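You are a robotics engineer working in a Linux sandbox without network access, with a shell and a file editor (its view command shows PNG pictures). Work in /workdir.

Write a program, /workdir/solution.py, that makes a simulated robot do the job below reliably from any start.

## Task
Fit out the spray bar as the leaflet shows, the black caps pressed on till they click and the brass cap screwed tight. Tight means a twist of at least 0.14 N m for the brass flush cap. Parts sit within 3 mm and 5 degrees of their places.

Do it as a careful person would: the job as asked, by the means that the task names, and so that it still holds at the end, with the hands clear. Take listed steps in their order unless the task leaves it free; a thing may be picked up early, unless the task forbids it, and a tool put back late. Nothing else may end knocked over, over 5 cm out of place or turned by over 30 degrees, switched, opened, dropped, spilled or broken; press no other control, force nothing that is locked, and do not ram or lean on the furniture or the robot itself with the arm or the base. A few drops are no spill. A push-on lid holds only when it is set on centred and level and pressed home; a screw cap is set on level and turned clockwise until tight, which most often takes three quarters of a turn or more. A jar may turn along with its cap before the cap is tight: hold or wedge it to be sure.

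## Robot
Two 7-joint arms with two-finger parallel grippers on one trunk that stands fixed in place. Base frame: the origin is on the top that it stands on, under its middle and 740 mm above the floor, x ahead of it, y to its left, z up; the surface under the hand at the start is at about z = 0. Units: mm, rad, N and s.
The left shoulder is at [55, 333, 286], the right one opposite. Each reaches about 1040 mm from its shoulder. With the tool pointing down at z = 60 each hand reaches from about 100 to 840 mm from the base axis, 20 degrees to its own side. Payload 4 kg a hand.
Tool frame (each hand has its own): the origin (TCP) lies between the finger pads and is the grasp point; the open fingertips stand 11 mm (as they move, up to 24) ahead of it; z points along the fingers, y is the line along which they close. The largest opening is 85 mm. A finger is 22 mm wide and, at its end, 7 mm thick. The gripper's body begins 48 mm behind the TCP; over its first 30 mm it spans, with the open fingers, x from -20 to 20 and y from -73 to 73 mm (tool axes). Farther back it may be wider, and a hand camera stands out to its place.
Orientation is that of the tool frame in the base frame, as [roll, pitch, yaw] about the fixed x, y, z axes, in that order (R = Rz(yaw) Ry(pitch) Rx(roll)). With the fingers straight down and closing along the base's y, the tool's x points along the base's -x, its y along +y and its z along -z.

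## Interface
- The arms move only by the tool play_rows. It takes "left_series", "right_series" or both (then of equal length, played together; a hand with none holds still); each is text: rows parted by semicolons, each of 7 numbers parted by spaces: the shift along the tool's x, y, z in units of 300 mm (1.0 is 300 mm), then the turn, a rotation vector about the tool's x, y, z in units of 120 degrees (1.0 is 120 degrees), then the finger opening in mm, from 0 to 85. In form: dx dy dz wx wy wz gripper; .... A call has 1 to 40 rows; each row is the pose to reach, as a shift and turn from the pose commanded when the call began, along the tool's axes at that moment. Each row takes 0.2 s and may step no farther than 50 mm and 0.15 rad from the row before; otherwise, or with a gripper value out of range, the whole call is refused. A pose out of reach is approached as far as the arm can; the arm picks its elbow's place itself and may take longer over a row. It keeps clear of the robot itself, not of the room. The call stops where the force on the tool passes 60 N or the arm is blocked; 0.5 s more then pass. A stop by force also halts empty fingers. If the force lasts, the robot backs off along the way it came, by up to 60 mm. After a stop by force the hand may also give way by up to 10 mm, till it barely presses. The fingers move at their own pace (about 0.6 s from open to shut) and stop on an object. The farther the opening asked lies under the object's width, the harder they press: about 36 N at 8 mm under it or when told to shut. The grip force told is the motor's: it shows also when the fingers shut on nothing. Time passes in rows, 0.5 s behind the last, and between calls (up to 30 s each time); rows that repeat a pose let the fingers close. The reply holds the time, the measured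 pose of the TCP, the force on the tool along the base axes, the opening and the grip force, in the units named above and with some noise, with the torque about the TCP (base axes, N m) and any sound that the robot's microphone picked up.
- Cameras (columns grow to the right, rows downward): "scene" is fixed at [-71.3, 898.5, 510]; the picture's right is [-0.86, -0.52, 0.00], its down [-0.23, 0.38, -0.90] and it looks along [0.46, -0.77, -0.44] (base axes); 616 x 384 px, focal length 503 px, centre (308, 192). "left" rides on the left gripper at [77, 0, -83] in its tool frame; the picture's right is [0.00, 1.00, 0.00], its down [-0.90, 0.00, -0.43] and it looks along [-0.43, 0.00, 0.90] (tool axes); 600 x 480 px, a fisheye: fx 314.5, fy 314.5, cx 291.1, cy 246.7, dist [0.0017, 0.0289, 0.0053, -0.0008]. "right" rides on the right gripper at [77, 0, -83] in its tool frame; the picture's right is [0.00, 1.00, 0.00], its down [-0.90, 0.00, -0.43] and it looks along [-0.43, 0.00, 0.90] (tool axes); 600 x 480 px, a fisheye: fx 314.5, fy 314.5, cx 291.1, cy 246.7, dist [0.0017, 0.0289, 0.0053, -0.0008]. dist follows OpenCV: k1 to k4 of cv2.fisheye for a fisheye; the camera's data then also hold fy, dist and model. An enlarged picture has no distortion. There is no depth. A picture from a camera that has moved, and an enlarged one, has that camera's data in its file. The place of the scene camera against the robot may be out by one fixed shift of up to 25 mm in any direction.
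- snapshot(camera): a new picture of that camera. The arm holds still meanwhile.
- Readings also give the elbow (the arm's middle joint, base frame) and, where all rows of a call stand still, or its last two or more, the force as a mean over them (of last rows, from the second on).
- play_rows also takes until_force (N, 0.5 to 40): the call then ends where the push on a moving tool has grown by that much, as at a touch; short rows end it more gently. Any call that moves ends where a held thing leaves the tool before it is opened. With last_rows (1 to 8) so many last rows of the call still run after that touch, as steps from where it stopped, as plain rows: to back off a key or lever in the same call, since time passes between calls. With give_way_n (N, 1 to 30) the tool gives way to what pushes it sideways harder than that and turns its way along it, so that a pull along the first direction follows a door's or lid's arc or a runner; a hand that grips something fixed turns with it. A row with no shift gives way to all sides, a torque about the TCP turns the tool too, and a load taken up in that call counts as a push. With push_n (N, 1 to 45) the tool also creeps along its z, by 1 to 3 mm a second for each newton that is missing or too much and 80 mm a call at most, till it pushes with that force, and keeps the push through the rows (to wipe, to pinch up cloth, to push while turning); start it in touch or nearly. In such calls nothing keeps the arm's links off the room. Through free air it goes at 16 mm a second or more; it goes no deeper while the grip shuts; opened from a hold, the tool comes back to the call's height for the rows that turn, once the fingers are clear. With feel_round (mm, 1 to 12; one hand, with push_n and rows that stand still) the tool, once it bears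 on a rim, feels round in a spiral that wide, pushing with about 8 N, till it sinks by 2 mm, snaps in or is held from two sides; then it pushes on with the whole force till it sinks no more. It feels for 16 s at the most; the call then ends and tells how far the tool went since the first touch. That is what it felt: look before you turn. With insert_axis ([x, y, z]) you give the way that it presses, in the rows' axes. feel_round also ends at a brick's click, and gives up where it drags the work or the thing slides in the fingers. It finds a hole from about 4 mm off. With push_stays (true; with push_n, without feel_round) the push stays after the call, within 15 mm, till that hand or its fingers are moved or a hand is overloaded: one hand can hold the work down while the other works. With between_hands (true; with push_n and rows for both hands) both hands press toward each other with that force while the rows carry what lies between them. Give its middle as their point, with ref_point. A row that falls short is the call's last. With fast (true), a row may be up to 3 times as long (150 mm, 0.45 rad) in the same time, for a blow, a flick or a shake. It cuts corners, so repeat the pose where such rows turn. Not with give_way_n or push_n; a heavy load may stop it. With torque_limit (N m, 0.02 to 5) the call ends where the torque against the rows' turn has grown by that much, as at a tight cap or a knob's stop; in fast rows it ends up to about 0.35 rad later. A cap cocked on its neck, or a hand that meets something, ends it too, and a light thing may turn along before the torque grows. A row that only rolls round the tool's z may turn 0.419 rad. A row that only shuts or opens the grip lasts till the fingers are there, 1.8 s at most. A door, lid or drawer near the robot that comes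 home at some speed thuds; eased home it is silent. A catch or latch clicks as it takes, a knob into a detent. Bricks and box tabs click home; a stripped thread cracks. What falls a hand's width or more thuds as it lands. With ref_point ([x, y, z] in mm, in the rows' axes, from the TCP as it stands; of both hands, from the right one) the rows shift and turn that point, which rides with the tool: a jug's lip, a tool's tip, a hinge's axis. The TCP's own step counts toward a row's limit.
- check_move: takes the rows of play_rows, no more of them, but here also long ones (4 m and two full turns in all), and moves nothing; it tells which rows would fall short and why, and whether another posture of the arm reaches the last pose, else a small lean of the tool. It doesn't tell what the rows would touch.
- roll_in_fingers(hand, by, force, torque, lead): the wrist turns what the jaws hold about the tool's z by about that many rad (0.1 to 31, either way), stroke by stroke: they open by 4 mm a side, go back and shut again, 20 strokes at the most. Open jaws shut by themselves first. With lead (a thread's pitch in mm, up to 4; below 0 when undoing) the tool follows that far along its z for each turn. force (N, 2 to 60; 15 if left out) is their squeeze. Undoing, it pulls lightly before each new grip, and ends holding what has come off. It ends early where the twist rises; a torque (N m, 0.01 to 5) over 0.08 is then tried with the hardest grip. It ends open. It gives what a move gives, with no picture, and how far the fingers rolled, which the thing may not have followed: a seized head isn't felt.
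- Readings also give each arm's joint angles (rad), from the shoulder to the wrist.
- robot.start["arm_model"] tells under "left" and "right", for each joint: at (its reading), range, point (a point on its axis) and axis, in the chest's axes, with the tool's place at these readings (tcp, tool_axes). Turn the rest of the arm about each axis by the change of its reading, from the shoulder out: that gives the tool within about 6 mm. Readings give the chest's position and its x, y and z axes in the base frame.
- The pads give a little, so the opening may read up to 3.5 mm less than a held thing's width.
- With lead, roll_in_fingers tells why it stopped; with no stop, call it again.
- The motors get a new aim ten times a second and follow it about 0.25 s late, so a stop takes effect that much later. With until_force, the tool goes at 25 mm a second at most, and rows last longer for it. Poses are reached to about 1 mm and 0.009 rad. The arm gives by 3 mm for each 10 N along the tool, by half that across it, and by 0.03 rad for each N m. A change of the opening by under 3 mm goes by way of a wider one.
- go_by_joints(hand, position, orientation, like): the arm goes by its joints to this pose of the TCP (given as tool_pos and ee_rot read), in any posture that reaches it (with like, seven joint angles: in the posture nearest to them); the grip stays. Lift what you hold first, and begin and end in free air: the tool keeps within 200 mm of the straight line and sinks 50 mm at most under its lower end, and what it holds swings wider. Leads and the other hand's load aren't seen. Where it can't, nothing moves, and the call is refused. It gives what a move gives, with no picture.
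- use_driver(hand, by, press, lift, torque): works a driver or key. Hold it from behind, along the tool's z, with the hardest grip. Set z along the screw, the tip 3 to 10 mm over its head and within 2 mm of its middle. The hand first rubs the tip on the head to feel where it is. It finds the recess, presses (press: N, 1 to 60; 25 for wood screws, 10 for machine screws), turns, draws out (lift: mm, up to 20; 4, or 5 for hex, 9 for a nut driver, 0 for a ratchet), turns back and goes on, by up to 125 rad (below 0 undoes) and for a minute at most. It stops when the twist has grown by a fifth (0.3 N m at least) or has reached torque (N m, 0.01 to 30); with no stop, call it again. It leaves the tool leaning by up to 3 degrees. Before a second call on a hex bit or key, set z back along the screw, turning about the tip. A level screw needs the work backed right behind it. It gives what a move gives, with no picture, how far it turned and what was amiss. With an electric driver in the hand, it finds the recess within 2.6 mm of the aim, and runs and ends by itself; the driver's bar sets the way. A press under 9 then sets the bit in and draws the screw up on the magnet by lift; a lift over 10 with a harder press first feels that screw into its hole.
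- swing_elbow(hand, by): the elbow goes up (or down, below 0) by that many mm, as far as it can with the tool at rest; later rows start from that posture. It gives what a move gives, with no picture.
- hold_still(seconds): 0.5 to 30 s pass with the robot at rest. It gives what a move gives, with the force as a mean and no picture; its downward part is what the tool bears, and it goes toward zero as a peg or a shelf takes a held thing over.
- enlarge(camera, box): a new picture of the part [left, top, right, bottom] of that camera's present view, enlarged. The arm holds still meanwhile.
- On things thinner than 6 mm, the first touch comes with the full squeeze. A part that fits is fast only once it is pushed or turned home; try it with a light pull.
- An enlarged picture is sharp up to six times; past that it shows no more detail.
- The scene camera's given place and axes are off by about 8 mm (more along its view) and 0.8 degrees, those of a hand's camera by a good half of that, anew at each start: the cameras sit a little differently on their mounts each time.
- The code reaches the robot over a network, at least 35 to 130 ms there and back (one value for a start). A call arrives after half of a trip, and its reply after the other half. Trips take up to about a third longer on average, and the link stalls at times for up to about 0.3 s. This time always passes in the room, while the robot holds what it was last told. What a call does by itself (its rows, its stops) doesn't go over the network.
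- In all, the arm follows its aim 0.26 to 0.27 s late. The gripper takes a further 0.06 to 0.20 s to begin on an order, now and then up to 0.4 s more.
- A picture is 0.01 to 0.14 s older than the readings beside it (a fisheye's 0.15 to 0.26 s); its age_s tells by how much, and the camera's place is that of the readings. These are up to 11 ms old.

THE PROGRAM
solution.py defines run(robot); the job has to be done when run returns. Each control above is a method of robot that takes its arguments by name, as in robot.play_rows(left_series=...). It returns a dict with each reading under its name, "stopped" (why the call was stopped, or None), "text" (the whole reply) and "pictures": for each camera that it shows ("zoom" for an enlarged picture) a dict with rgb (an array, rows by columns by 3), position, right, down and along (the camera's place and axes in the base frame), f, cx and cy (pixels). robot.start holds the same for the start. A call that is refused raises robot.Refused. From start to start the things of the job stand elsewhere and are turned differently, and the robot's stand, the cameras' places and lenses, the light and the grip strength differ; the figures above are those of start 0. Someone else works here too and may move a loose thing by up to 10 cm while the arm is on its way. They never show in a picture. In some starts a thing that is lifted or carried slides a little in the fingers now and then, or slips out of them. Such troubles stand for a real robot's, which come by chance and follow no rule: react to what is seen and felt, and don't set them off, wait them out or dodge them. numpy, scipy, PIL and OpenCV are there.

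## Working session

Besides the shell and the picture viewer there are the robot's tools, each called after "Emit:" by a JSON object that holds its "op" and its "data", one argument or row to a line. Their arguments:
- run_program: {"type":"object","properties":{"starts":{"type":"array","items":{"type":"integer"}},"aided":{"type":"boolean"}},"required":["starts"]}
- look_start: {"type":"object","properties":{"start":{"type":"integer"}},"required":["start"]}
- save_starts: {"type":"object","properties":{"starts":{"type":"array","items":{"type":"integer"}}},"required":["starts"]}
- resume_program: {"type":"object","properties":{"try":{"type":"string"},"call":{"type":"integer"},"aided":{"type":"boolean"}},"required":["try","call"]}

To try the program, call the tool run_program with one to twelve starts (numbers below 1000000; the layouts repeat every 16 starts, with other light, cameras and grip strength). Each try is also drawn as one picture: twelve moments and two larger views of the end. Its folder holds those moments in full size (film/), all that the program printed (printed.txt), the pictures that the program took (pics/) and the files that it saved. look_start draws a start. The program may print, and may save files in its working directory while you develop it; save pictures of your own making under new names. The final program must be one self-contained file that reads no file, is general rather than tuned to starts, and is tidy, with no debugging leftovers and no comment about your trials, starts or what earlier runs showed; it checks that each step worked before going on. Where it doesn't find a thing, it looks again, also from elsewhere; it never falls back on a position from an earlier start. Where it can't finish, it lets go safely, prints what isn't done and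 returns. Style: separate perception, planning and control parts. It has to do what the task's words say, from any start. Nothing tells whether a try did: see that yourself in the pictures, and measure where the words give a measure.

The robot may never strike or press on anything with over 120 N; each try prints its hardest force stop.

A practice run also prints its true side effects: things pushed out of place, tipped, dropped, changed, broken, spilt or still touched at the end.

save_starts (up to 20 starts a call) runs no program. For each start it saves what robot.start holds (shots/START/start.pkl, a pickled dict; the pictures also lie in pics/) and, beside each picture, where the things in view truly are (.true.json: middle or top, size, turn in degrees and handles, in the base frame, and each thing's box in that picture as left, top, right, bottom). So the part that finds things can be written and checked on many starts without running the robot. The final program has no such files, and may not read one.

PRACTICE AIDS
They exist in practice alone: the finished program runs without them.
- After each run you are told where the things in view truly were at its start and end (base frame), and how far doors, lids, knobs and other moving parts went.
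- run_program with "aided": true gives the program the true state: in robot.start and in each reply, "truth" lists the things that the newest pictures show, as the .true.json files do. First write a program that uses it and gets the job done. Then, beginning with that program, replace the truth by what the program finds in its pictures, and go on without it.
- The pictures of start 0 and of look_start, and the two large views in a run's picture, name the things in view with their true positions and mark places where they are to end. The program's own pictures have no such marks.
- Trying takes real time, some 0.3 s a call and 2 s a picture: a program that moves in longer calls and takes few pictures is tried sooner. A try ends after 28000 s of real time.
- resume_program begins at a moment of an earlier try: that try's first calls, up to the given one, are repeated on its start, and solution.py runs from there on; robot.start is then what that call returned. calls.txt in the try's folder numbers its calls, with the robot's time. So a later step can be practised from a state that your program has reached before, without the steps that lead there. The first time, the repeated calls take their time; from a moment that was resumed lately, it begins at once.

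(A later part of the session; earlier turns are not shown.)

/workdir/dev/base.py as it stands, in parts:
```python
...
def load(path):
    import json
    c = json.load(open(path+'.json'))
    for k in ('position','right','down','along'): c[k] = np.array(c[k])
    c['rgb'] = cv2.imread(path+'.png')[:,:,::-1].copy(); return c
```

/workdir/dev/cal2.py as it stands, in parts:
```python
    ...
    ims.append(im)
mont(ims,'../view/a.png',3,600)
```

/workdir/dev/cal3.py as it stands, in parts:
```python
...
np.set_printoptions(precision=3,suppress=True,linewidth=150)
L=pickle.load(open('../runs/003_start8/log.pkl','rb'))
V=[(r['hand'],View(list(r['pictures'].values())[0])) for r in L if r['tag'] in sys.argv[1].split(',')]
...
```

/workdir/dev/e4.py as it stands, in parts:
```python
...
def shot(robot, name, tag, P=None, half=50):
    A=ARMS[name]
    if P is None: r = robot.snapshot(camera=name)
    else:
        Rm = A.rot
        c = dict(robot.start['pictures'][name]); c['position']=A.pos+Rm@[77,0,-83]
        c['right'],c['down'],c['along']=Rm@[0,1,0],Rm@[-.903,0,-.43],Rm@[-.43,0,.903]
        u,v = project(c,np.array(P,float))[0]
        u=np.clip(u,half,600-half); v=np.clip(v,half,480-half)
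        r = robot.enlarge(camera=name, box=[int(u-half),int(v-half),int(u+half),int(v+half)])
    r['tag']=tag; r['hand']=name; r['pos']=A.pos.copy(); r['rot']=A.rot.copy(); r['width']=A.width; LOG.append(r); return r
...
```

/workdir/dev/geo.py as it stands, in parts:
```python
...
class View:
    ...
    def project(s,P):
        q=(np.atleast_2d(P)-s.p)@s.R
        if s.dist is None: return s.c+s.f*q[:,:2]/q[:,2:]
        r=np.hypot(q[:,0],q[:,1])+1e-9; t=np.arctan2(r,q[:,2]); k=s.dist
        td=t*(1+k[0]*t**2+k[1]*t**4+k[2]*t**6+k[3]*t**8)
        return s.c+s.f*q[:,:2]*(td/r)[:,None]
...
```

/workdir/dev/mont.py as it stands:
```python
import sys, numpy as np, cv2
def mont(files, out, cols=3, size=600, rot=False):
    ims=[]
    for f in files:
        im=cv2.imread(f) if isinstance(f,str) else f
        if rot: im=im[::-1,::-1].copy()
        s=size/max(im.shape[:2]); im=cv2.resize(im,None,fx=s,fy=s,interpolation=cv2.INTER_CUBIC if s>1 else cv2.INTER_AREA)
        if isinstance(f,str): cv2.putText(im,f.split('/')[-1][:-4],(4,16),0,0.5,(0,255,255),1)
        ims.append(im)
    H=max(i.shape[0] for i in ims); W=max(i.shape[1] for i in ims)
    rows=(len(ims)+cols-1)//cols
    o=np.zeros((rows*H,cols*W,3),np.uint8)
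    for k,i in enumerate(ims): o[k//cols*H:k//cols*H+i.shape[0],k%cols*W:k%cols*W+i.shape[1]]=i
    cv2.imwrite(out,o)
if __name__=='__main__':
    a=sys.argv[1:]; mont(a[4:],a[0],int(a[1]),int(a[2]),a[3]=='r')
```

```bash
cd /workdir/dev
grep -ho '"name": "\(leaflet\|[a-z ]*holder\|spray[a-z ]*\)[^}]*}' ../shots/*/pics/*.true.json | sort -u | head; cat > col.py <<'EOF'
from geo import *
import json
from collections import defaultdict
np.set_printoptions(precision=2,suppress=True,linewidth=170)
D=defaultdict(list); T=[]
for i in range(36):
    s=pickle.load(open(f'../shots/{i}/start.pkl','rb'))
    for h in ('left','right'):
        rgb=s['pictures'][h]['rgb']; f=np.log(cv2.GaussianBlur(rgb.astype(np.float32),(0,0),.8)+4)
        F=np.dstack([f[...,0]-f[...,1],f[...,1]-f[...,2],f[...,1]])
        t=np.median(F[20:230,60:540].reshape(-1,3),0); T.append(t)
        for th in json.load(open(f'../shots/{i}/pics/000_{h}.true.json'))['things']:
            if 'box' not in th or th['name']=='leaflet': continue
            l,tp,r,b=th['box']
            if l<20 or r>580 or tp<5 or b>270: continue
            P=(F[tp:b,l:r]-t).reshape(-1,3)
            k=np.argsort(P[:,2] if th['name']=='quick cap' else -np.hypot(P[:,0],P[:,1]))[:len(P)//(2 if th['name']=='quick cap' else 5)]
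            D[th['name']].append(np.median(P[k],0))
T=np.array(T); print('table',*np.percentile(T,[0,10,50,90,100],axis=0).T,sep='\n  ')
for k,v in D.items(): print(k,len(v),*np.percentile(v,[2,10,50,90,98],axis=0).T,sep='  ')
EOF
python3 col.py
python3 - <<'EOF'
from geo import *
from mont import mont
L=pickle.load(open('../runs/003_start8/log.pkl','rb'))
m0={'left':np.r_[-1.16,1.39,10.4,-.006,.006,-.007],'right':np.r_[-2.06,-1.55,12.5,-.004,.002,-.003]}
V=[View(r['pictures'][r['hand']],m0[r['hand']]) for r in L if r['tag']=='bar']
def ortho(v,z,x0,x1,y0,y1,s):
    X,Y=np.meshgrid(np.arange(x1,x0,-1/s),np.arange(y1,y0,-1/s),indexing='ij')
    uv=v.project(np.c_[X.ravel(),Y.ravel(),np.full(X.size,z)]).reshape(*X.shape,2).astype(np.float32)
    im=cv2.remap(v.rgb[:,:,::-1].copy(),uv[...,0],uv[...,1],cv2.INTER_CUBIC)
    for x in range(int(np.ceil(x0/50))*50,x1,50): cv2.line(im,(0,int((x1-x)*s)),(im.shape[1],int((x1-x)*s)),(255,255,0),1); cv2.putText(im,str(x),(2,int((x1-x)*s)-2),0,.4,(255,255,0))
    for y in range(int(np.ceil(y0/50))*50,y1,50): cv2.line(im,(int((y1-y)*s),0),(int((y1-y)*s),im.shape[0]),(255,255,0),1); cv2.putText(im,str(y),(int((y1-y)*s)+2,12),0,.4,(255,255,0))
    return im
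s=pickle.load(open('../shots/8/start.pkl','rb')); W=View(s['pictures']['right'],m0['right'])
ims=[ortho(V[9],48,250,380,-100,300,3),ortho(V[0],5,250,380,-100,300,3),ortho(W,24,390,520,-420,-20,3)]
cv2.imwrite('../view/a.png',np.vstack(ims))
ims=[]
for i in range(16):
    s=pickle.load(open(f'../shots/{i}/start.pkl','rb')); 
    ims.append(s['pictures']['right' if i!=12 else 'left']['rgb'][::-1,::-1,::-1][60:300])
mont([i.copy() for i in ims[8:]],'../view/b.png',3,600)
EOF
```

```text
"name": "leaflet", "centre": [524.0, 5.0, 133.0], "size": [420.0, 193.0, 265.0], "yaw": -44.0, "tilt": 0, "foot_top_z": [0.0, 265.0], "box": [187, 54, 558, 441]}
"name": "leaflet", "centre": [524.0, 5.0, 133.0], "size": [420.0, 193.0, 265.0], "yaw": -44.0, "tilt": 0, "foot_top_z": [0.0, 265.0], "box": [200, 59, 557, 430]}
"name": "leaflet", "centre": [524.0, 5.0, 133.0], "size": [420.0, 193.0, 265.0], "yaw": -44.0, "tilt": 0, "foot_top_z": [0.0, 265.0], "box": [329, 47, 533, 225]}
"name": "leaflet", "centre": [524.0, 5.0, 133.0], "size": [420.0, 193.0, 265.0], "yaw": -44.0, "tilt": 0, "foot_top_z": [0.0, 265.0], "box": [338, 28, 547, 224]}
"name": "leaflet", "centre": [524.0, 5.0, 133.0], "size": [420.0, 193.0, 265.0], "yaw": -44.0, "tilt": 0, "foot_top_z": [0.0, 265.0], "box": [450, 91, 660, 527]}
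"name": "leaflet", "centre": [524.0, 5.0, 133.0], "size": [420.0, 193.0, 265.0], "yaw": -44.0, "tilt": 0, "foot_top_z": [0.0, 265.0], "box": [492, 122, 663, 497]}
table
  [-0.09 -0.03 -0.    0.03  0.08]
  [0.09 0.13 0.17 0.2  0.22]
  [4.59 4.69 4.81 4.95 5.14]
red nozzle tip  71  [0.86 0.95 1.08 1.16 1.22]  [-0.12 -0.1  -0.04 -0.    0.02]  [-1.56 -1.48 -1.37 -1.09 -1.05]
nozzle strainer  214  [-0.93 -0.84 -0.74 -0.63 -0.57]  [0.15 0.19 0.23 0.28 0.3 ]  [-1.01 -0.75 -0.56 -0.39 -0.3 ]
yellow nozzle tip  40  [0.11 0.12 0.13 0.14 0.14]  [0.87 0.91 1.14 1.36 1.4 ]  [-0.49 -0.38 -0.24 -0.03 -0.  ]
blue nozzle tip  78  [-0.69 -0.64 -0.55 -0.42 -0.39]  [-0.92 -0.9  -0.85 -0.78 -0.75]  [-1.5  -1.18 -0.93 -0.7  -0.63]
quick cap  205  [-0.13 -0.12 -0.09 -0.05 -0.03]  [-0.25 -0.23 -0.18 -0.1  -0.05]  [-1.65 -1.47 -1.24 -1.03 -0.95]
brass flush cap  30  [0.11 0.12 0.17 0.19 0.2 ]  [0.58 0.6  0.64 0.73 0.76]  [-0.59 -0.55 -0.46 -0.06 -0.01]
```

View /workdir/view/a.png

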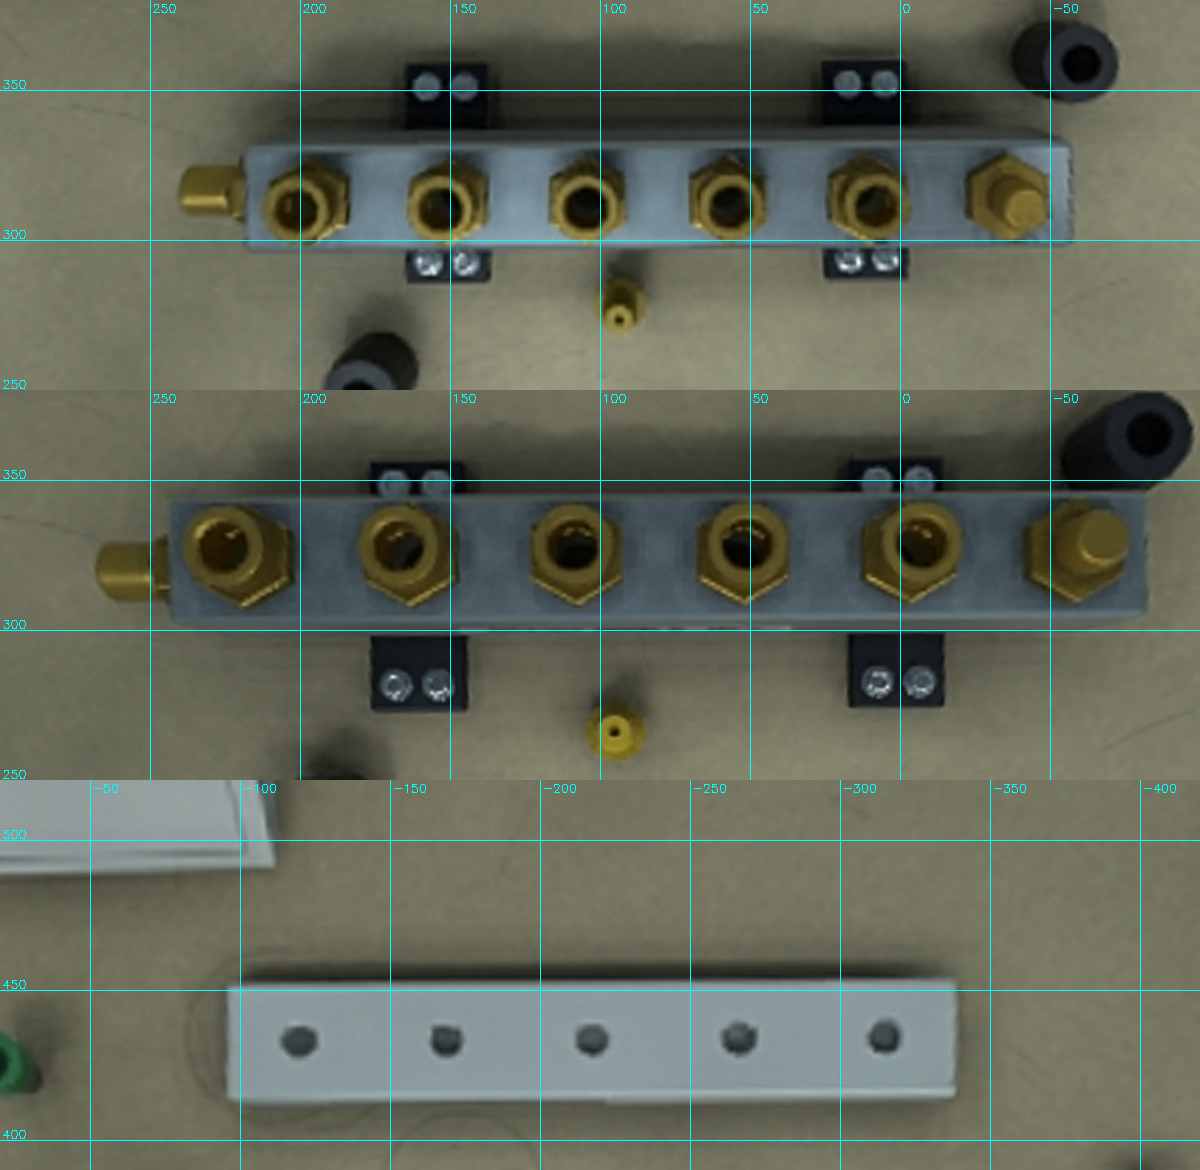

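View /workdir/view/b.png

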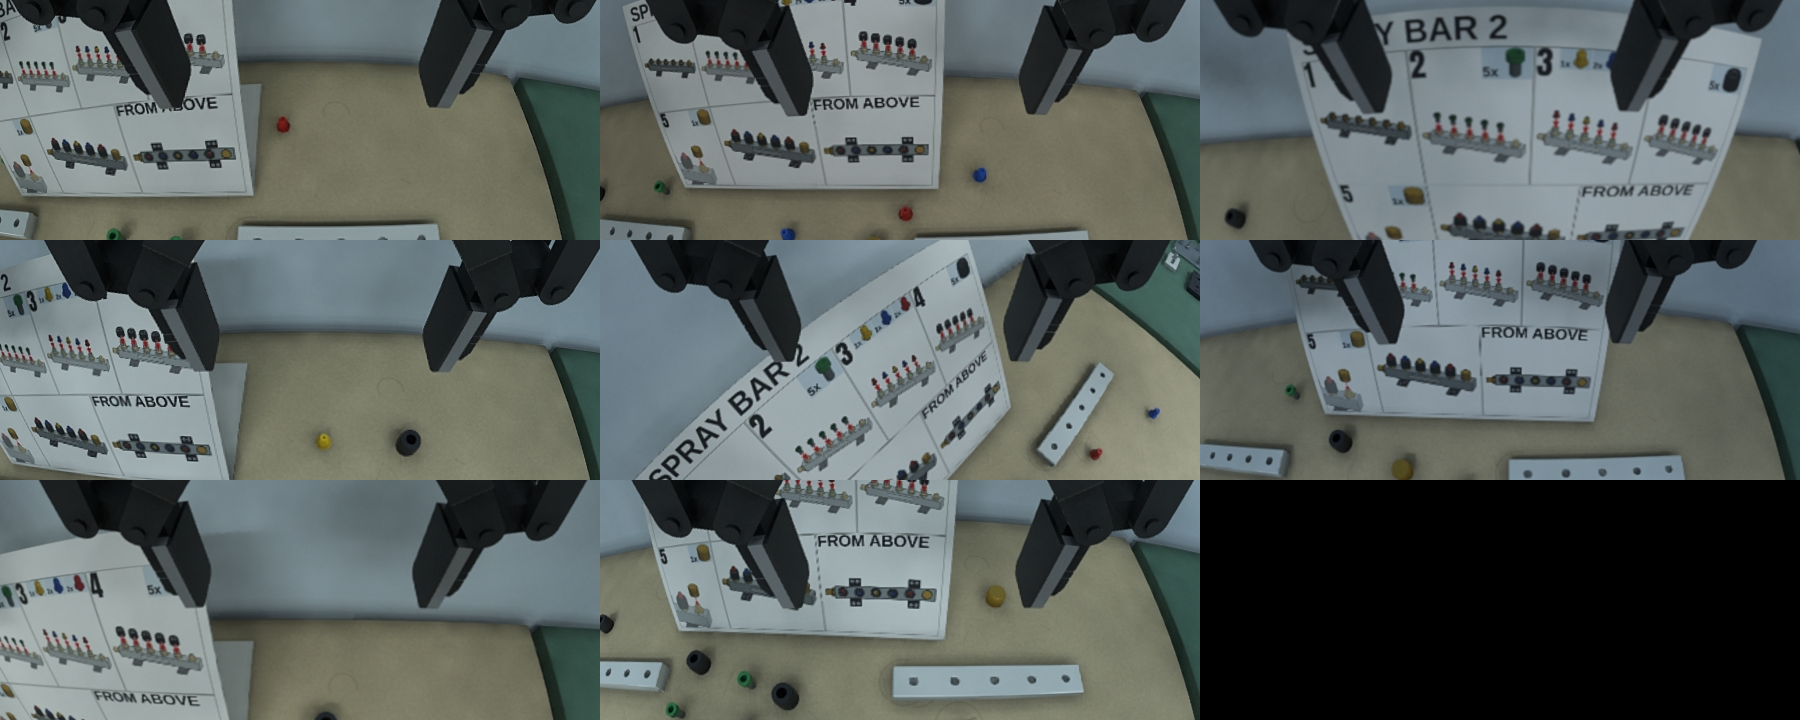

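```bash
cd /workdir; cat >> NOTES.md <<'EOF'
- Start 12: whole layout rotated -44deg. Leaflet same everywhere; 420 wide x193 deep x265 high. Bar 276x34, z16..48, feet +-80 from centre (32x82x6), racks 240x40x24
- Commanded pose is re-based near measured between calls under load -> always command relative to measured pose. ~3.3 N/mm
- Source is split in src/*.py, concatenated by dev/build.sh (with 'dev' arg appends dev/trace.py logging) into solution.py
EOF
mkdir -p src; cat > src/1_geometry.py <<'EOF'
"""Fits out the spray bar: strainers, nozzle tips, black quick caps and the brass flush cap.

The file has four parts: the geometry of the things, perception, planning and control.
Lengths are in mm and angles in rad, in the base frame unless a name says otherwise.
"""
from collections import namedtuple

import cv2
import numpy as np
from scipy.optimize import least_squares
from scipy.spatial import ConvexHull
from scipy.spatial.transform import Rotation

# ======================================================================================
# Geometry: the parts, the bar, the things around it and the hand
# ======================================================================================

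UP = np.array([0.0, 0.0, 1.0])
SIDE = {"left": 1.0, "right": -1.0}


def unit(v):
    return v / (np.linalg.norm(v, axis=-1, keepdims=True) + 1e-12)


def wrap(angle):
    return (angle + np.pi) % (2 * np.pi) - np.pi


def turn(vector):
    return Rotation.from_rotvec(vector).as_matrix()


def about_z(angle):
    c, s = np.cos(angle), np.sin(angle)
    return np.array([[c, -s, 0], [s, c, 0], [0, 0, 1]])


def level(angle):
    """The horizontal unit vector with this bearing."""
    return np.array([np.cos(angle), np.sin(angle), 0.0])


def frame_along(axis):
    """A rotation whose z column is the axis."""
    x = unit(np.cross([0, 1, 0] if abs(axis[1]) < 0.9 else [1, 0, 0], axis))
    return np.column_stack([x, np.cross(axis, x), axis])


def lathe(profile, count=36):
    """Points on the circles (radius, height) about the z axis."""
    a = np.arange(count) * 2 * np.pi / count
    return np.vstack([np.c_[r * np.cos(a), r * np.sin(a), np.full(count, h)] for r, h in profile])


def corners(xs, ys, zs):
    return np.array([[x, y, z] for x in xs for y in ys for z in zs], float)


class Solid:
    """A convex body. Its distance is never more than the true one."""

    def __init__(self, vertices):
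        self.vertices = np.asarray(vertices, float)
        self.planes = np.unique(ConvexHull(self.vertices).equations.round(6), axis=0)
        self.low, self.high = self.vertices.min(0), self.vertices.max(0)

    def distance(self, points):
        return (points @ self.planes[:, :3].T + self.planes[:, 3]).max(1)


class Shape:
    """A turned part, with heights counted from the end that points down when it is fitted.

    pieces: convex profiles of (radius, height); the first `plain` ones lack the part's colour.
    bores: (radius, from, to). rims: circles that show as edges. bands: (radius, from, to) where
    the fingers can hold it. lying: the slope of its axis and the height of its middle on its side.
    """

    def __init__(self, pieces, bores, rims, bands, lying, plain=0):
        self.pieces = [lathe(p) for p in pieces]
        self.coloured = self.pieces[plain:]
        self.profile = np.array([point for p in pieces for point in p], float)
        self.radius, self.length = self.profile.max(0)
        self.bores, self.rims, self.bands, self.lying = bores, rims, bands, lying

    def contains(self, points):
        r, h = np.hypot(points[..., 0], points[..., 1]), points[..., 2]
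        inside = r < np.interp(h, self.profile[:, 1], self.profile[:, 0], left=0, right=0) - 0.2
        for radius, low, high in self.bores:
            inside &= ~((r < radius + 0.2) & (h >= low) & (h <= high))
        return inside


STRAINER = Shape(
    pieces=[[(5.0, 0), (6.2, 1.8), (6.2, 19)], [(10, 19), (10, 28.5), (9.5, 29)]], plain=1,
    bores=[(5.0, 10, 29), (6.0, 28.2, 29)], rims=[(10, 19), (9.6, 29), (6, 29), (5, 28), (5, 0)],
    bands=[(10, 19, 29)], lying=(0.19, 9.0))
TIP = Shape(
    pieces=[[(3.7, 0), (4.7, 1.2), (4.7, 6)], [(10, 6), (10, 9)], [(6.5, 9), (6.5, 22.5), (5, 25.7)]],
    bores=[(1.8, 20, 26)], rims=[(10, 6), (10, 9), (5, 25.7), (1.8, 25.7), (3.7, 0)],
    bands=[(6.5, 9, 22.5), (10, 6, 9)], lying=(-0.26, 8.7))
QUICK_CAP = Shape(
    pieces=[[(14.3, 0), (15, 4), (15, 21), (13.5, 26)]],
    bores=[(10.8, 0, 23), (7, 23, 26)], rims=[(13.5, 26), (7, 26), (14.3, 0), (10.8, 0)],
    bands=[(15, 3, 22)], lying=(0.0, 15.0))
FLUSH_CAP = Shape(
    pieces=[[(13, 0), (13.3, 2), (13.3, 19.5), (12.4, 21)]],
    bores=[(8, 0, 17), (9, 0, 1)], rims=[(12.4, 21), (13, 0), (9, 0), (8, 1)],
    bands=[(13.3, 1.5, 19.5)], lying=(0.0, 13.3))

SHAPES = {"strainer": STRAINER, "red tip": TIP, "blue tip": TIP, "yellow tip": TIP,
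          "black cap": QUICK_CAP, "brass cap": FLUSH_CAP}

# The leaflet's steps: which part goes on which port, counted from the inlet.
STEPS = [
    {port: "strainer" for port in range(5)},
    dict(enumerate(["red tip", "blue tip", "yellow tip", "blue tip", "red tip"])),
    {port: "black cap" for port in range(5)},
    {5: "brass cap"},
]

# Heights over the table: of the top of what a part goes on to, and of its foot when it rests there.
Seat = namedtuple("Seat", "entry rest")
SEATS = {STRAINER: Seat(63.4, 44.4), TIP: Seat(73.4, 67.4),
         QUICK_CAP: Seat(93.0, 55.3), FLUSH_CAP: Seat(66.0, 59.0)}
CAP_HOME = 54.0


class Part:
    """One part, given by the middle of its foot and the axis from there to its top."""

    def __init__(self, kind, foot, axis=UP):
        self.kind, self.shape = kind, SHAPES[kind]
        self.foot, self.axis = np.array(foot, float), unit(np.array(axis, float))

    @property
    def middle(self):
        return self.foot + self.axis * self.shape.length / 2

    def place(self, local):
        return local @ frame_along(self.axis).T + self.foot

    def moved(self, rotation, shift):
        return Part(self.kind, rotation @ self.foot + shift, rotation @ self.axis)

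    def lowest(self):
        return self.place(np.vstack(self.shape.pieces))[:, 2].min()

    def solid(self):
        r = self.shape.radius
        return Solid(self.place(lathe([(r, 0), (r, self.shape.length)], 12)))


def resting_poses(kind, spot, bearings=16):
    """The ways in which a part can rest on the table with its middle over the spot."""
    shape = SHAPES[kind]
    slope, height = shape.lying
    ways = [(UP, shape.length / 2), (-UP, shape.length / 2)]
    ways += [(level(a) * np.cos(slope) + UP * np.sin(slope), height)
             for a in np.arange(bearings) * 2 * np.pi / bearings]
    return [Part(kind, np.r_[spot[:2], z] - axis * shape.length / 2, axis) for axis, z in ways]


class Bar:
    """The spray bar, given by its middle and the bearing from its inlet to its flush port."""

    PITCH, PORT_TOP = 46.0, 63.4
    PORT_RIMS = [(10.5, -0.5), (10.0, 0), (7.5, 0), (6.5, -1)]

    def __init__(self, x, y, bearing):
        self.origin, self.bearing = np.array([x, y, 0.0]), bearing

    def place(self, local):
        return local @ about_z(self.bearing).T + self.origin

    def port(self, index, z=PORT_TOP):
        return self.place(np.array([(index - 2.5) * self.PITCH, 0, z]))

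    def body(self):
        boxes = [corners((-138, 138), (-17, 17), (0, 48)), corners((-166, -138), (-11, 11), (20, 44))]
        return [Solid(self.place(b)) for b in boxes]

    def feet(self):
        return [Solid(self.place(corners((x - 16, x + 16), (-41, 41), (0, 9)))) for x in (-80, 80)]

    def column(self, index, radius, top):
        return Solid(lathe([(radius, 48), (radius, top)], 12) + self.port(index, 0))


RACK_SIZE = (240.0, 40.0, 24.0)
LEAFLET_WIDTH = 420.0


def rack_solid(x, y, bearing):
    length, width, height = RACK_SIZE
    box = corners((-length / 2, length / 2), (-width / 2, width / 2), (0, height))
    return Solid(box @ about_z(bearing).T + [x, y, 0])


def leaflet_solid(x, y, bearing):
    """The leaflet on its stand, from the middle of its front edge; it leans away along its own y."""
    section = [(-2, 0), (125, 268), (150, 268), (195, 0)]
    wedge = np.array([[s * LEAFLET_WIDTH / 2, d, z] for s in (-1, 1) for d, z in section])
    return Solid(wedge @ about_z(bearing).T + [x, y, 0])


def wall_solid(x, y, bearing):
    """The space well behind the leaflet, where the table ends."""
    return Solid(corners((-1500, 1500), (260, 600), (0, 1200)) @ about_z(bearing).T + [x, y, 0])


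SHOULDERS = {hand: np.array([60.0, 330.0 * side, 286.0]) for hand, side in SIDE.items()}
ROBOT_SOLIDS = [Solid(lathe([(48, 0), (48, 130)], 12))] + [
    Solid(lathe([(radius, low), (radius, high)], 12) + shoulder * [1, 1, 0])
    for shoulder in SHOULDERS.values() for radius, low, high in ((48, 0, 200), (62, 200, 350))]

# The hand camera's place and axes (right, down, along) in the tool frame, as drawn.
CAMERA_PLACE = np.array([77.0, 0.0, -82.7])
CAMERA_AXES = np.array([[0, 1, 0], [-0.9028, 0, -0.43], [-0.43, 0, 0.9028]]).T
PAD_HALF_WIDTH, PAD_LENGTH = 11.0, 37.0


def fingertip(opening):
    """How far the fingertips stand ahead of the TCP; they swing on links of 57 mm."""
    return np.sqrt(57.0 ** 2 - (opening / 2 - 5.3) ** 2) - 32.7


def finger_blocks(opening):
    """Pads, finger backs and links of both fingers as sets of eight corners in the tool frame."""
    y, z = opening / 2, fingertip(opening)
    one = [corners((-11, 11), (y, y + 7.5), (z - PAD_LENGTH - 3, z)),
           np.vstack([corners((-8, 8), (y + 7, y + 14), (z - 6,)), corners((-8, 8), (y + 7, y + 17.5), (z - 14,))]),
           corners((-9, 9), (y + 7, y + 18), (z - 40, z - 14)),
           np.vstack([corners((-19, 19), (y - 1, y + 26), (z - 38,)), corners((-19, 19), (y - 4, y + 42), (z - 56,))]),
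           np.vstack([corners((-20, 20), (y - 4, y + 42), (z - 56,)), corners((-20, 20), (5, 72), (-70,))])]
    return one + [block * [1, -1, 1] for block in one]


PALM = corners((-20, 20), (-70, 70), (-100, -48))
HAND_BLOCKS = [PALM, corners((-38, 38), (-42, 42), (-150, -75)), corners((40, 100), (-22, 22), (-135, -72)),
               corners((-62, 78), (-44, 44), (-230, -120)), corners((-46, 46), (-46, 46), (-355, -230))]
EOF
cat > src/2_perception.py <<'EOF'


# ======================================================================================
# Perception: cameras, colours, the bar, the things around it and the parts
# ======================================================================================

def ramp(values, zero, one):
    return np.clip((values - zero) / (one - zero), 0, 1).astype(np.float32)


# How much a pixel looks like a thing, from log red/green (a), log green/blue (b) and log
# brightness (l), each taken against the table's.
LOOKS = {
    "strainer": lambda a, b, l: ramp(a, -0.2, -0.5) * ramp(b, -0.3, -0.1),
    "red tip": lambda a, b, l: ramp(a, 0.25, 0.7),
    "blue tip": lambda a, b, l: ramp(0.55 * a + 0.84 * b, -0.45, -0.75),
    "yellow tip": lambda a, b, l: ramp(b, 0.25, 0.7) * ramp(a, -0.3, -0.1),
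    "brass cap": lambda a, b, l: ramp(b, 0.15, 0.45) * ramp(a, -0.3, -0.1),
    "black cap": lambda a, b, l: np.maximum(ramp(l, -0.55, -0.95), ramp(l, -0.1, -0.4) * ramp(b, -0.2, -0.35))
    * ramp(np.hypot(a, b), 0.75, 0.55),
    "white": lambda a, b, l: ramp(b, -0.08, -0.18) * ramp(l, -0.6, -0.3) * ramp(a, -0.4, -0.25),
    "table": lambda a, b, l: ramp(np.hypot(a, b), 0.2, 0.1) * ramp(l, -1.0, -0.7),
}
YELLOW_BEYOND_BRASS = 0.83


def log_colours(rgb):
    r, g, b = cv2.split(np.log(cv2.GaussianBlur(rgb.astype(np.float32), (0, 0), 0.8) + 4))
    return np.dstack([r - g, g - b, g])


def sample(image, pixels, outside=0.0):
    """The image's values at pixels of shape (..., 2)."""
    flat = np.asarray(pixels, np.float32).reshape(-1, 2)
    grid = np.vstack([flat, np.zeros((-len(flat) % 512 or 512, 2), np.float32)]).reshape(-1, 512, 2)
    values = cv2.remap(image, grid, None, cv2.INTER_LINEAR, borderValue=(outside,) * 4)
    return values.reshape(-1, *image.shape[2:])[:len(flat)].reshape(*np.shape(pixels)[:-1], *image.shape[2:])


class Camera:
    """What is learnt about a hand camera: how it sits on its mount and how it sees the table."""

    def __init__(self, picture):
        self.lens = {key: picture[key] for key in ("f", "fy", "cx", "cy", "dist", "model") if key in picture}
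        self.size = np.array(picture["rgb"].shape[1::-1])
        self.mount = np.zeros(6)
        self.table_tints = []

    def learn_table(self, rgb):
        """Takes the commonest colour of a wide picture from above for the table's."""
        colours = log_colours(rgb)[:len(rgb) // 2:3, ::3].reshape(-1, 3)
        colours = colours[colours[:, 2] > np.percentile(colours[:, 2], 30)]
        tint = np.array([np.median(colours[:, 0]), np.percentile(colours[:, 1], 70)])
        for _ in range(4):
            tint = np.median(colours[np.linalg.norm(colours[:, :2] - tint, axis=1) < 0.1, :2], axis=0)
        self.table_tints.append(tint)

    def sight(self, position, rotation):
        """The geometry of the wide picture that it would take from this pose of the tool."""
        right, down, along = (rotation @ CAMERA_AXES).T
        return Sight(dict(self.lens, position=position + rotation @ CAMERA_PLACE,
                          right=right, down=down, along=along), self.mount)


class Sight:
    """The geometry of one picture, corrected for how the camera sits on its mount."""

    def __init__(self, picture, mount):
        u, _, vt = np.linalg.svd(np.column_stack([picture[k] for k in ("right", "down", "along")]))
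        self.given_axes, self.given_place = u @ vt, np.array(picture["position"], float)
        self.focal = np.array([picture["f"], picture.get("fy", picture["f"])])
        self.centre = np.array([picture["cx"], picture["cy"]]) - 0.5
        self.dist = np.array(picture["dist"]) if picture.get("model") == "fisheye" else None
        self.tool_rotation = self.given_axes @ CAMERA_AXES.T
        self.tool_position = self.given_place - self.tool_rotation @ CAMERA_PLACE
        self.remount(mount)

    def remount(self, mount):
        self.place = self.given_place + self.given_axes @ mount[:3]
        self.axes = self.given_axes @ turn(mount[3:])

    def _bend(self, angle):
        return 1 + sum(k * angle ** (2 * i + 2) for i, k in enumerate(self.dist))

    def project(self, points):
        q = (points - self.place) @ self.axes
        if self.dist is None:
            return self.centre + self.focal * q[..., :2] / np.maximum(q[..., 2:], 1.0)
        r = np.linalg.norm(q[..., :2], axis=-1, keepdims=True) + 1e-9
        angle = np.minimum(np.arctan2(r, q[..., 2:]), 1.6)
        return self.centre + self.focal * q[..., :2] * angle * self._bend(angle) / r

    def rays(self, pixels):
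        q = (pixels - self.centre) / self.focal
        if self.dist is None:
            return unit(np.concatenate([q, np.ones_like(q[..., :1])], -1)) @ self.axes.T
        angle = bent = np.linalg.norm(q, axis=-1, keepdims=True) + 1e-12
        for _ in range(10):
            angle = bent / self._bend(angle)
        return np.concatenate([q * np.sin(angle) / bent, np.cos(angle)], -1) @ self.axes.T

    def on_plane(self, pixels, z):
        rays = self.rays(pixels)
        return self.place + rays * (z - self.place[2]) / np.minimum(rays[..., 2:], -1e-3)

    def scale(self, point):
        """Pixels per mm at the point."""
        return self.focal[0] / np.linalg.norm(point - self.place)

    def in_tool(self, points):
        return (points - self.tool_position) @ self.tool_rotation


class View(Sight):
    """A picture from a hand camera."""

    def __init__(self, picture, camera, opening):
        super().__init__(picture, camera.mount)
        self.rgb, self.opening = picture["rgb"], opening
        self.size = np.array(self.rgb.shape[1::-1])
        self.tone = np.log(cv2.GaussianBlur(self.rgb.astype(np.float32), (0, 0), 0.7) + 14)
        colours = log_colours(self.rgb)
        tint = np.median(camera.table_tints, axis=0)
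        on_table = np.linalg.norm(colours[..., :2] - tint, axis=2) < 0.1
        brightness = np.percentile(colours[on_table, 2] if on_table.mean() > 0.1 else colours[..., 2], 70)
        self.colours = colours - np.r_[tint, brightness].astype(np.float32)
        self._looks = {}

    def looks(self, kind):
        if kind not in self._looks:
            self._looks[kind] = LOOKS[kind](*cv2.split(self.colours))
        return self._looks[kind]

    def within(self, pixels, margin=0):
        return np.all((pixels >= margin) & (pixels <= self.size - 1 - margin), axis=-1)

    def cover(self, bodies, grow=0):
        """The pixels that convex bodies, given by their corners, take up."""
        mask = np.zeros(self.rgb.shape[:2], np.uint8)
        for body in bodies:
            if self.dist is None:
                parts = [body]
            else:
                # Straight edges bend in a fisheye, so the body is drawn as many small cells.
                parts = [body] if np.ptp(body, axis=0).max() < 70 else split_body(body)
            for points in parts:
                if ((points - self.place) @ self.axes[:, 2]).max() > 0:
                    pixels = np.clip(self.project(points), -3000, 3000)
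                    cv2.fillConvexPoly(mask, cv2.convexHull(pixels.round().astype(np.int32)), 1)
        return cv2.dilate(mask, disc(grow)) > 0

    def hand_cover(self, grow=0):
        blocks = finger_blocks(self.opening) + [PALM]
        return self.cover([b @ self.tool_rotation.T + self.tool_position for b in blocks], grow)

    def open_pixels(self, bodies=(), grow=3):
        """The pixels that show neither the hand, nor the lens's dark corners, nor these bodies."""
        rows, columns = np.indices(self.rgb.shape[:2])
        lit = np.hypot(columns - self.centre[0], rows - self.centre[1]) < 1.1 * self.focal[0]
        return lit & ~self.hand_cover(12) & ~self.cover(bodies, grow)


def disc(radius):
    size = 2 * int(round(radius)) + 1
    return cv2.getStructuringElement(cv2.MORPH_ELLIPSE, (size, size))


def split_body(vertices, pieces=6):
    """Small triangles that make up the surface of a convex body."""
    steps = [(i, j) for i in range(pieces) for j in range(pieces - i)]
    cells = np.array([[(i, j), (i + 1, j), (i, j + 1)] for i, j in steps]
                     + [[(i + 1, j + 1), (i + 1, j), (i, j + 1)] for i, j in steps if i + j < pieces - 1]) / pieces
    return [a + cell @ [b - a, c - a] for a, b, c in vertices[ConvexHull(vertices).simplices] for cell in cells]


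# ---- The bar, the racks and the leaflet, found in plan views ----

class Plan:
    """A grid over the table on to which pictures are laid."""

    CELL = 4.0
    XS, YS = np.arange(-60, 900, CELL), np.arange(-800, 800, CELL)

    @classmethod
    def lay(cls, view, image, z):
        x, y = np.meshgrid(cls.XS, cls.YS, indexing="ij")
        return sample(image.astype(np.float32), view.project(np.dstack([x, y, np.full(x.shape, z)])))

    @classmethod
    def white_in_all(cls, views, z):
        """+1 where every view that sees a cell shows white there, -1 where one shows the table."""
        white, table = 0, 0
        for view in views:
            seen = view.open_pixels()
            white = np.maximum(white, cls.lay(view, view.looks("white") * seen, z))
            table = np.maximum(table, cls.lay(view, view.looks("table") * seen, z))
        return white * (1 - table) - table

    @classmethod
    def best_match(cls, plan, patches, bearings):
        """The pose (x, y, bearing) at which a pattern fits the plan best, and its score up to 1.

        The pattern is made of rectangles (x0, x1, y0, y1, weight) in the thing's own axes.
        """
        points, weights = [], []
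        for x0, x1, y0, y1, weight in patches:
            grid = corners(np.linspace(x0, x1, int((x1 - x0) / 3) + 2), np.linspace(y0, y1, int((y1 - y0) / 3) + 2), (0,))
            points.append(grid)
            weights.append(np.full(len(grid), weight / len(grid)))
        points, weights = np.vstack(points), np.concatenate(weights)
        weights /= np.abs(weights).sum()
        half = int(np.linalg.norm(points, axis=1).max() / cls.CELL) + 1
        best, start = -np.inf, None
        for bearing in bearings:
            kernel = np.zeros((2 * half + 1, 2 * half + 1), np.float32)
            cells = np.round(points @ about_z(bearing).T / cls.CELL).astype(int) + half
            np.add.at(kernel, (cells[:, 0], cells[:, 1]), weights)
            _, score, _, (j, i) = cv2.minMaxLoc(cv2.filter2D(plan, -1, kernel, borderType=cv2.BORDER_CONSTANT))
            if score > best:
                best, start = score, np.array([cls.XS[i], cls.YS[j], bearing])

        def score_at(pose):
            at = (points @ about_z(pose[2]).T)[:, :2] + pose[:2] - [cls.XS[0], cls.YS[0]]
            return sample(plan, at[:, ::-1] / cls.CELL) @ weights

        for step in (2.0, 1.0, 1.0, 0.5):
            start = max((start + d * step * [1, 1, 0.008] for d in corners(*[(-1, 0, 1)] * 3)), key=score_at)
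        return start, score_at(start)


HALF_TURN = np.radians(np.arange(0, 180, 3))


def find_bar(views):
    """The bar from its row of six brass ports, or None. Its two ends are not told apart yet."""
    patches = []
    for x in (np.arange(6) - 2.5) * Bar.PITCH:
        patches += [(x - 9, x + 9, -9, 9, 1.0), (x - 9, x + 9, 22, 26, -0.25), (x - 9, x + 9, -26, -22, -0.25)]
    patches += [(x - 4, x + 4, -9, 9, -0.5) for x in (np.arange(5) - 2) * Bar.PITCH]
    found = []
    for view in views:
        brass = cv2.morphologyEx(view.looks("brass cap"), cv2.MORPH_CLOSE, disc(5))
        plan = Plan.lay(view, (2 * brass - 1) * view.open_pixels(), 56)
        found.append(Plan.best_match(plan, patches, HALF_TURN))
    pose, score = max(found, key=lambda f: f[1])
    return Bar(*pose) if score > 0.6 else None


def find_leaflet(views):
    """The pose of the leaflet's front edge, or None."""
    half = LEAFLET_WIDTH / 2
    patches = [(-half + 2, half - 2, 2, 14, 1.5), (-half + 20, half - 20, 14, 110, 1.0), (-half, half, -14, -2, -1.5)]
    for a, b in ((half + 2, half + 14), (-half - 14, -half - 2)):
        patches += [(a, b, 0, 20, -0.5), (a - np.sign(a) * 14, b - np.sign(a) * 14, 2, 20, 0.5)]
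    pose, score = Plan.best_match(Plan.white_in_all(views, 2), patches, np.radians(np.arange(-180, 1, 2)))
    return pose if score > 0.6 else None


def find_racks(views, others):
    """The poses of the white racks, apart from the other solids."""
    length, width, height = RACK_SIZE
    x, y = length / 2, width / 2
    patches = [(-x + 2, x - 2, -y + 2, y - 2, 2.0), (-x, x, y + 2, y + 10, -1.0), (-x, x, -y - 10, -y - 2, -1.0),
               (x + 2, x + 10, -y, y, -0.3), (-x - 10, -x - 2, -y, y, -0.3)]
    plan = Plan.white_in_all(views, height)
    cells = corners(Plan.XS, Plan.YS, (height - 1,))
    racks, taken = [], list(others)
    for _ in range(3):
        for solid in taken:
            plan[solid.distance(cells).reshape(plan.shape) < 3] = 0
        pose, score = Plan.best_match(plan, patches, HALF_TURN)
        if score < 0.55:
            break
        racks.append(pose)
        taken = [rack_solid(*pose)]
    return racks


def has_moved(view, surface, hidden_by):
    """Whether the table shows at points that lay on a white thing."""
    pixels = view.project(surface)
    seen = sample(view.open_pixels(hidden_by).astype(np.float32), pixels) > 0.99
    seen &= unit(surface - view.place)[:, 2] < -0.55
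    return seen.sum() >= 8 and sample(view.looks("table"), pixels[seen]).mean() > 0.3


# ---- Calibrating a hand camera on the bar's ports ----

def port_scores(view, centre, shifts):
    """How well the rims of a port at the centre, shifted in the picture, lie on edges."""
    grey = view.tone[..., :2].mean(2)
    slope = np.dstack([cv2.Sobel(grey, -1, 1, 0), cv2.Sobel(grey, -1, 0, 1)])
    total = 0
    for rim in Bar.PORT_RIMS:
        pixels = view.project(lathe([rim], 48) + centre)
        across = unit((np.roll(pixels, 1, 0) - np.roll(pixels, -1, 0))[:, ::-1] * [1, -1])
        total = total + np.sqrt(np.abs((sample(slope, pixels + shifts[:, None]) * across).sum(2))).mean(1)
    return total


def shift_grid(reach, step):
    steps = np.arange(-reach, reach + 1e-6, step)
    return corners(steps, steps, (0,))[:, :2]


def ports_in_view(view, bar, ports):
    hand = view.hand_cover().astype(np.float32)
    outlines = {k: view.project(lathe([(11, 0)], 12) + bar.port(k)) for k in ports}
    return [k for k, pixels in outlines.items() if view.within(pixels, 4).all() and sample(hand, pixels).max() == 0]


def measure_ports(view, bar, ports, reach):
    """{port: (pixel of its middle, strength of its rims)} for the ports in view."""
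    ports = ports_in_view(view, bar, ports)
    if not ports:
        return {}
    scale = view.scale(bar.port(ports[len(ports) // 2]))
    shifts = shift_grid(reach * scale, 0.4 * scale)
    scores = {k: port_scores(view, bar.port(k), shifts) for k in ports}
    side = int(round(np.sqrt(len(shifts))))
    together = sum(cv2.dilate(s.reshape(side, side), disc(3)).ravel() for s in scores.values())
    near = np.linalg.norm(shifts - shifts[together.argmax()], axis=1) < 2.5 * scale
    found = {}
    for k in ports:
        fine = shifts[near][scores[k][near].argmax()] + shift_grid(0.4 * scale, 0.05 * scale)
        strengths = port_scores(view, bar.port(k), fine)
        found[k] = (view.project(bar.port(k)) + fine[strengths.argmax()], strengths.max())
    return found


def bore_depth(view, bar, port):
    """How much darker a port's middle is than its top ring; the flush port has no bore."""
    middle = sample(view.tone[..., 1], view.project(lathe([(1, -3), (3, -3)], 12) + bar.port(port)))
    ring = sample(view.tone[..., 1], view.project(lathe([(8.7, 0)], 24) + bar.port(port)))
    return np.median(ring) - np.median(middle)


def orient_bar(view, bar):
    """The bar with its inlet and its flush port told apart, from a view of all of it."""
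    found = measure_ports(view, bar, range(1, 5), 14)
    if found:
        shift = np.mean([view.on_plane(pixel, Bar.PORT_TOP) - bar.port(k) for k, (pixel, _) in found.items()], axis=0)
        bar = Bar(*(bar.origin + shift)[:2], bar.bearing)
    if bore_depth(view, bar, 5) > bore_depth(view, bar, 0):
        bar = Bar(*bar.origin[:2], bar.bearing + np.pi)
    return bar


def calibrate(views, bar, ports):
    """The camera's mount, the bar as this arm finds it, and the usual misfit in mm."""
    spread = np.array([4, 4, 10, 0.01, 0.01, 0.01])
    guess = np.r_[np.zeros(6), bar.origin[:2], bar.bearing]

    def misfits(x, marks):
        for view in views:
            view.remount(x[:6])
        centres = [Bar(*x[6:]).port(k) for k in range(6)]
        errors = [(v.project(centres[k]) - pixel) / v.scale(centres[k]) for v, k, pixel in marks]
        return np.r_[np.ravel(errors), 0.2 * x[:6] / spread]

    misfit = np.inf
    for reach, tolerance in ((16, 1.0), (5, 0.4), (1.6, 0.25)):
        misfits(guess, [])
        marks = [(view, k, pixel) for view in views
                 for k, (pixel, _) in measure_ports(view, Bar(*guess[6:]), ports, reach).items()]
        if len({id(mark[0]) for mark in marks}) < 3:
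            return np.zeros(6), bar, np.inf
        fit = least_squares(misfits, guess, args=(marks,), loss="soft_l1", f_scale=tolerance, x_scale="jac")
        guess, misfit = fit.x, np.percentile(np.abs(fit.fun[:-6]), 80)
    return guess[:6], Bar(*guess[6:]), misfit


# ---- Spotting parts in wide pictures ----

def blobs(mask):
    count, labels, stats, centres = cv2.connectedComponentsWithStats(mask.astype(np.uint8))
    return [(labels == i, centres[i], stats[i, cv2.CC_STAT_AREA]) for i in range(1, count)
            if stats[i, cv2.CC_STAT_AREA] >= 12]


def spot_parts(view, usable):
    """Parts among the usable pixels, each taken to stand upright on the table."""
    found = []

    def note(kind, pixel, height):
        spot = view.on_plane(pixel, height)
        slant = unit(spot - view.place)[2]
        if slant < -0.45 and spot[0] > -40:
            found.append(Part(kind, spot * [1, 1, 0]))

    for kind in ("strainer", "red tip", "blue tip", "brass cap"):
        whole = cv2.morphologyEx(view.looks(kind), cv2.MORPH_CLOSE, disc(1)) > 0.5
        for blob, pixel, area in blobs(whole & usable):
            area = area / view.scale(view.on_plane(pixel, 15)) ** 2
            if not 90 < area < 1400:
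                continue
            if kind == "brass cap" and np.percentile(view.colours[blob, 1], 75) > YELLOW_BEYOND_BRASS:
                note("yellow tip", pixel, 12)
            else:
                note(kind, pixel, 23 if kind == "strainer" else 12)

    # A black cap is the core of a dark patch that is as thick as a cap and no larger.
    dark = (view.looks("black cap") > 0.5) & usable
    depth = cv2.distanceTransform(cv2.morphologyEx(dark.astype(np.uint8), cv2.MORPH_CLOSE, disc(1)), cv2.DIST_L2, 5)
    rows, columns = np.nonzero(depth > 2)
    reach = np.linalg.norm(view.on_plane(np.c_[columns, rows].astype(float), 13) - view.place, axis=1)
    thickness = np.zeros(depth.shape, np.float32)
    thickness[rows, columns] = depth[rows, columns] * reach / view.focal[0]
    for blob, _, area in blobs(cv2.dilate((thickness > 10).astype(np.uint8), disc(2))):
        core = np.argwhere(blob & (thickness > 0.85 * thickness[blob].max()))[:, ::-1].mean(0)
        if thickness[blob].max() < 23 and area / view.scale(view.on_plane(core, 13)) ** 2 < 1500:
            note("black cap", core, 13)
    return found


# ---- Fitting a part's shape to close pictures ----

Fit = namedtuple("Fit", "part quality")
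Edges = namedtuple("Edges", "local pixels across on_outline")


def part_edges(view, part, count):
    """Points on a part's outline and rims that the view can see, with their normals."""
    shape = part.shape
    hulls = []
    for piece in shape.pieces:
        pixels = view.project(part.place(piece))
        order = cv2.convexHull(pixels.astype(np.float32), returnPoints=False)[:, 0]
        sides = np.roll(pixels[order], -1, 0) - pixels[order]
        hulls.append((piece[order], pixels[order], np.linalg.norm(sides, axis=1), unit(sides[:, ::-1] * [1, -1])))
    spacing = max(hull[2].sum() for hull in hulls) / count
    local, across, on_outline = [], [], []
    for index, (points, _, lengths, normals) in enumerate(hulls):
        ends = np.r_[0, np.cumsum(lengths)]
        along = np.arange(spacing / 2, ends[-1], spacing)
        k = np.searchsorted(ends, along) - 1
        share = ((along - ends[k]) / lengths[k])[:, None]
        marks = points[k] * (1 - share) + np.roll(points, -1, 0)[k] * share
        pixels = view.project(part.place(marks))
        free = np.ones(len(marks), bool)
        for _, vertices, _, outward in hulls[:index] + hulls[index + 1:]:
            free &= (pixels @ outward.T - (vertices * outward).sum(1)).max(1) > 0
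        local.append(marks[free])
        across.append(normals[k][free])
        on_outline.append(np.full(free.sum(), index >= len(hulls) - len(shape.coloured)))

    eye = (view.place - part.foot) @ frame_along(part.axis)
    for radius, height in shape.rims:
        marks = lathe([(radius, height)], max(12, int(0.6 * count * radius / shape.radius)))
        pixels = view.project(part.place(marks))
        path = marks[:, None] + unit(eye - marks)[:, None] * np.arange(0.8, 36, 0.8)[:, None]
        inner = np.min([(pixels @ outward.T - (vertices * outward).sum(1)).max(1)
                        for _, vertices, _, outward in hulls], axis=0) < -0.7 * view.scale(part.middle)
        free = inner & ~shape.contains(path).any(1)
        local.append(marks[free])
        across.append(unit((np.roll(pixels, 1, 0) - np.roll(pixels, -1, 0))[:, ::-1] * [1, -1])[free])
        on_outline.append(np.zeros(free.sum(), bool))

    local, across, on_outline = np.vstack(local), np.vstack(across), np.concatenate(on_outline)
    points = part.place(local)
    pixels = view.project(points)
    between_pads = np.abs(view.in_tool(points)[:, 1]) < view.opening / 2 - 1
    near_tool = np.linalg.norm(view.in_tool(part.middle)[:2]) < 40 and view.in_tool(part.middle)[2] < 45
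    seen = view.within(pixels, 4) & ((sample(view.fingers, pixels) == 0) | (between_pads & near_tool))
    return Edges(local[seen], pixels[seen], across[seen], on_outline[seen])


def seek_edges(view, kind, edges, reach):
    """For each edge point, how many pixels out along its normal the picture's edge lies, and its strength."""
    pad = 4
    steps = np.arange(-np.ceil(2 * reach) - pad, np.ceil(2 * reach) + pad + 1) / 2
    line = edges.pixels[:, None] + steps[:, None] * edges.across[:, None]
    line = np.clip(line, 0, view.size - 1)
    tone, looks = sample(view.tone, line), sample(view.looks(kind), line)
    contrast = np.linalg.norm(tone[:, pad + 2:-pad + 2] - tone[:, pad - 2:-pad - 2], axis=2)
    fading = np.clip(looks[:, :-2 * pad] - looks[:, 2 * pad:], 0, 1) * edges.on_outline[:, None]
    steps = steps[pad:-pad]
    score = np.sqrt(contrast) * (0.4 + fading) * (1 - 0.25 * (steps / steps[-1]) ** 2)
    row, best = np.arange(len(score)), score[:, 1:-1].argmax(1) + 1
    before, peak, after = (score[row, best + i] for i in (-1, 0, 1))
    fraction = np.clip(0.5 * (before - after) / np.minimum(before - 2 * peak + after, -1e-6), -1, 1)
    strength = ramp(contrast[row, best], 0.03, 0.15) * (peak >= np.maximum(before, after))
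    return steps[best] + fraction / 2, strength


def nudged(part, change):
    """The part shifted by change[:3] and tilted about its middle by change[3:]."""
    axis = unit(frame_along(part.axis) @ np.r_[change[3:], 1])
    return Part(part.kind, part.middle + change[:3] - axis * part.shape.length / 2, axis)


def refine(views, part, prior, reaches=(2.5, 1.6, 1.0, 0.7, 0.6)):
    """Draws a part's edges on to those of the pictures. prior(part) gives what is known
    beforehand, as deviations in units of their spread."""
    for reach in reaches:
        marks = []
        for view in views:
            edges, scale = part_edges(view, part, 70), view.scale(part.middle)
            if len(edges.local):
                offsets, strength = seek_edges(view, part.kind, edges, max(reach * scale, 1.5))
                noise = np.hypot(0.5, 2.0 / scale) * max(1, reach)
                marks.append((view, edges, edges.pixels + offsets[:, None] * edges.across, strength, scale, noise))
        if not marks:
            return part
        start, basis = part, frame_along(part.axis)

        def misfits(change):
            moved = nudged(start, change)
            spin = np.cross(start.axis, moved.axis)
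            axes = turn(spin) @ basis
            return [((v.project(e.local @ axes.T + moved.foot) - target) * e.across).sum(1) / scale
                    for v, e, target, _, scale, _ in marks], prior(moved)

        change = np.zeros(5)
        flat = lambda pair: np.concatenate(pair[0] + [pair[1]])
        base = misfits(change)
        slopes = np.column_stack([(flat(misfits(d)) - flat(base)) / d.sum() for d in np.diag([0.1] * 3 + [0.005] * 2)])
        noise = np.concatenate([np.full(len(m[3]), m[5]) for m in marks])
        strength = np.concatenate([m[3] for m in marks])
        for _ in range(4):
            errors = (flat(base) + slopes @ change)[:len(noise)]
            weights = np.r_[np.sqrt(strength / (1 + (errors / (0.4 * noise)) ** 2)) / noise, np.ones(len(base[1]))]
            change = -np.linalg.lstsq(slopes * weights[:, None], flat(base) * weights, rcond=None)[0]
        part = nudged(start, change)
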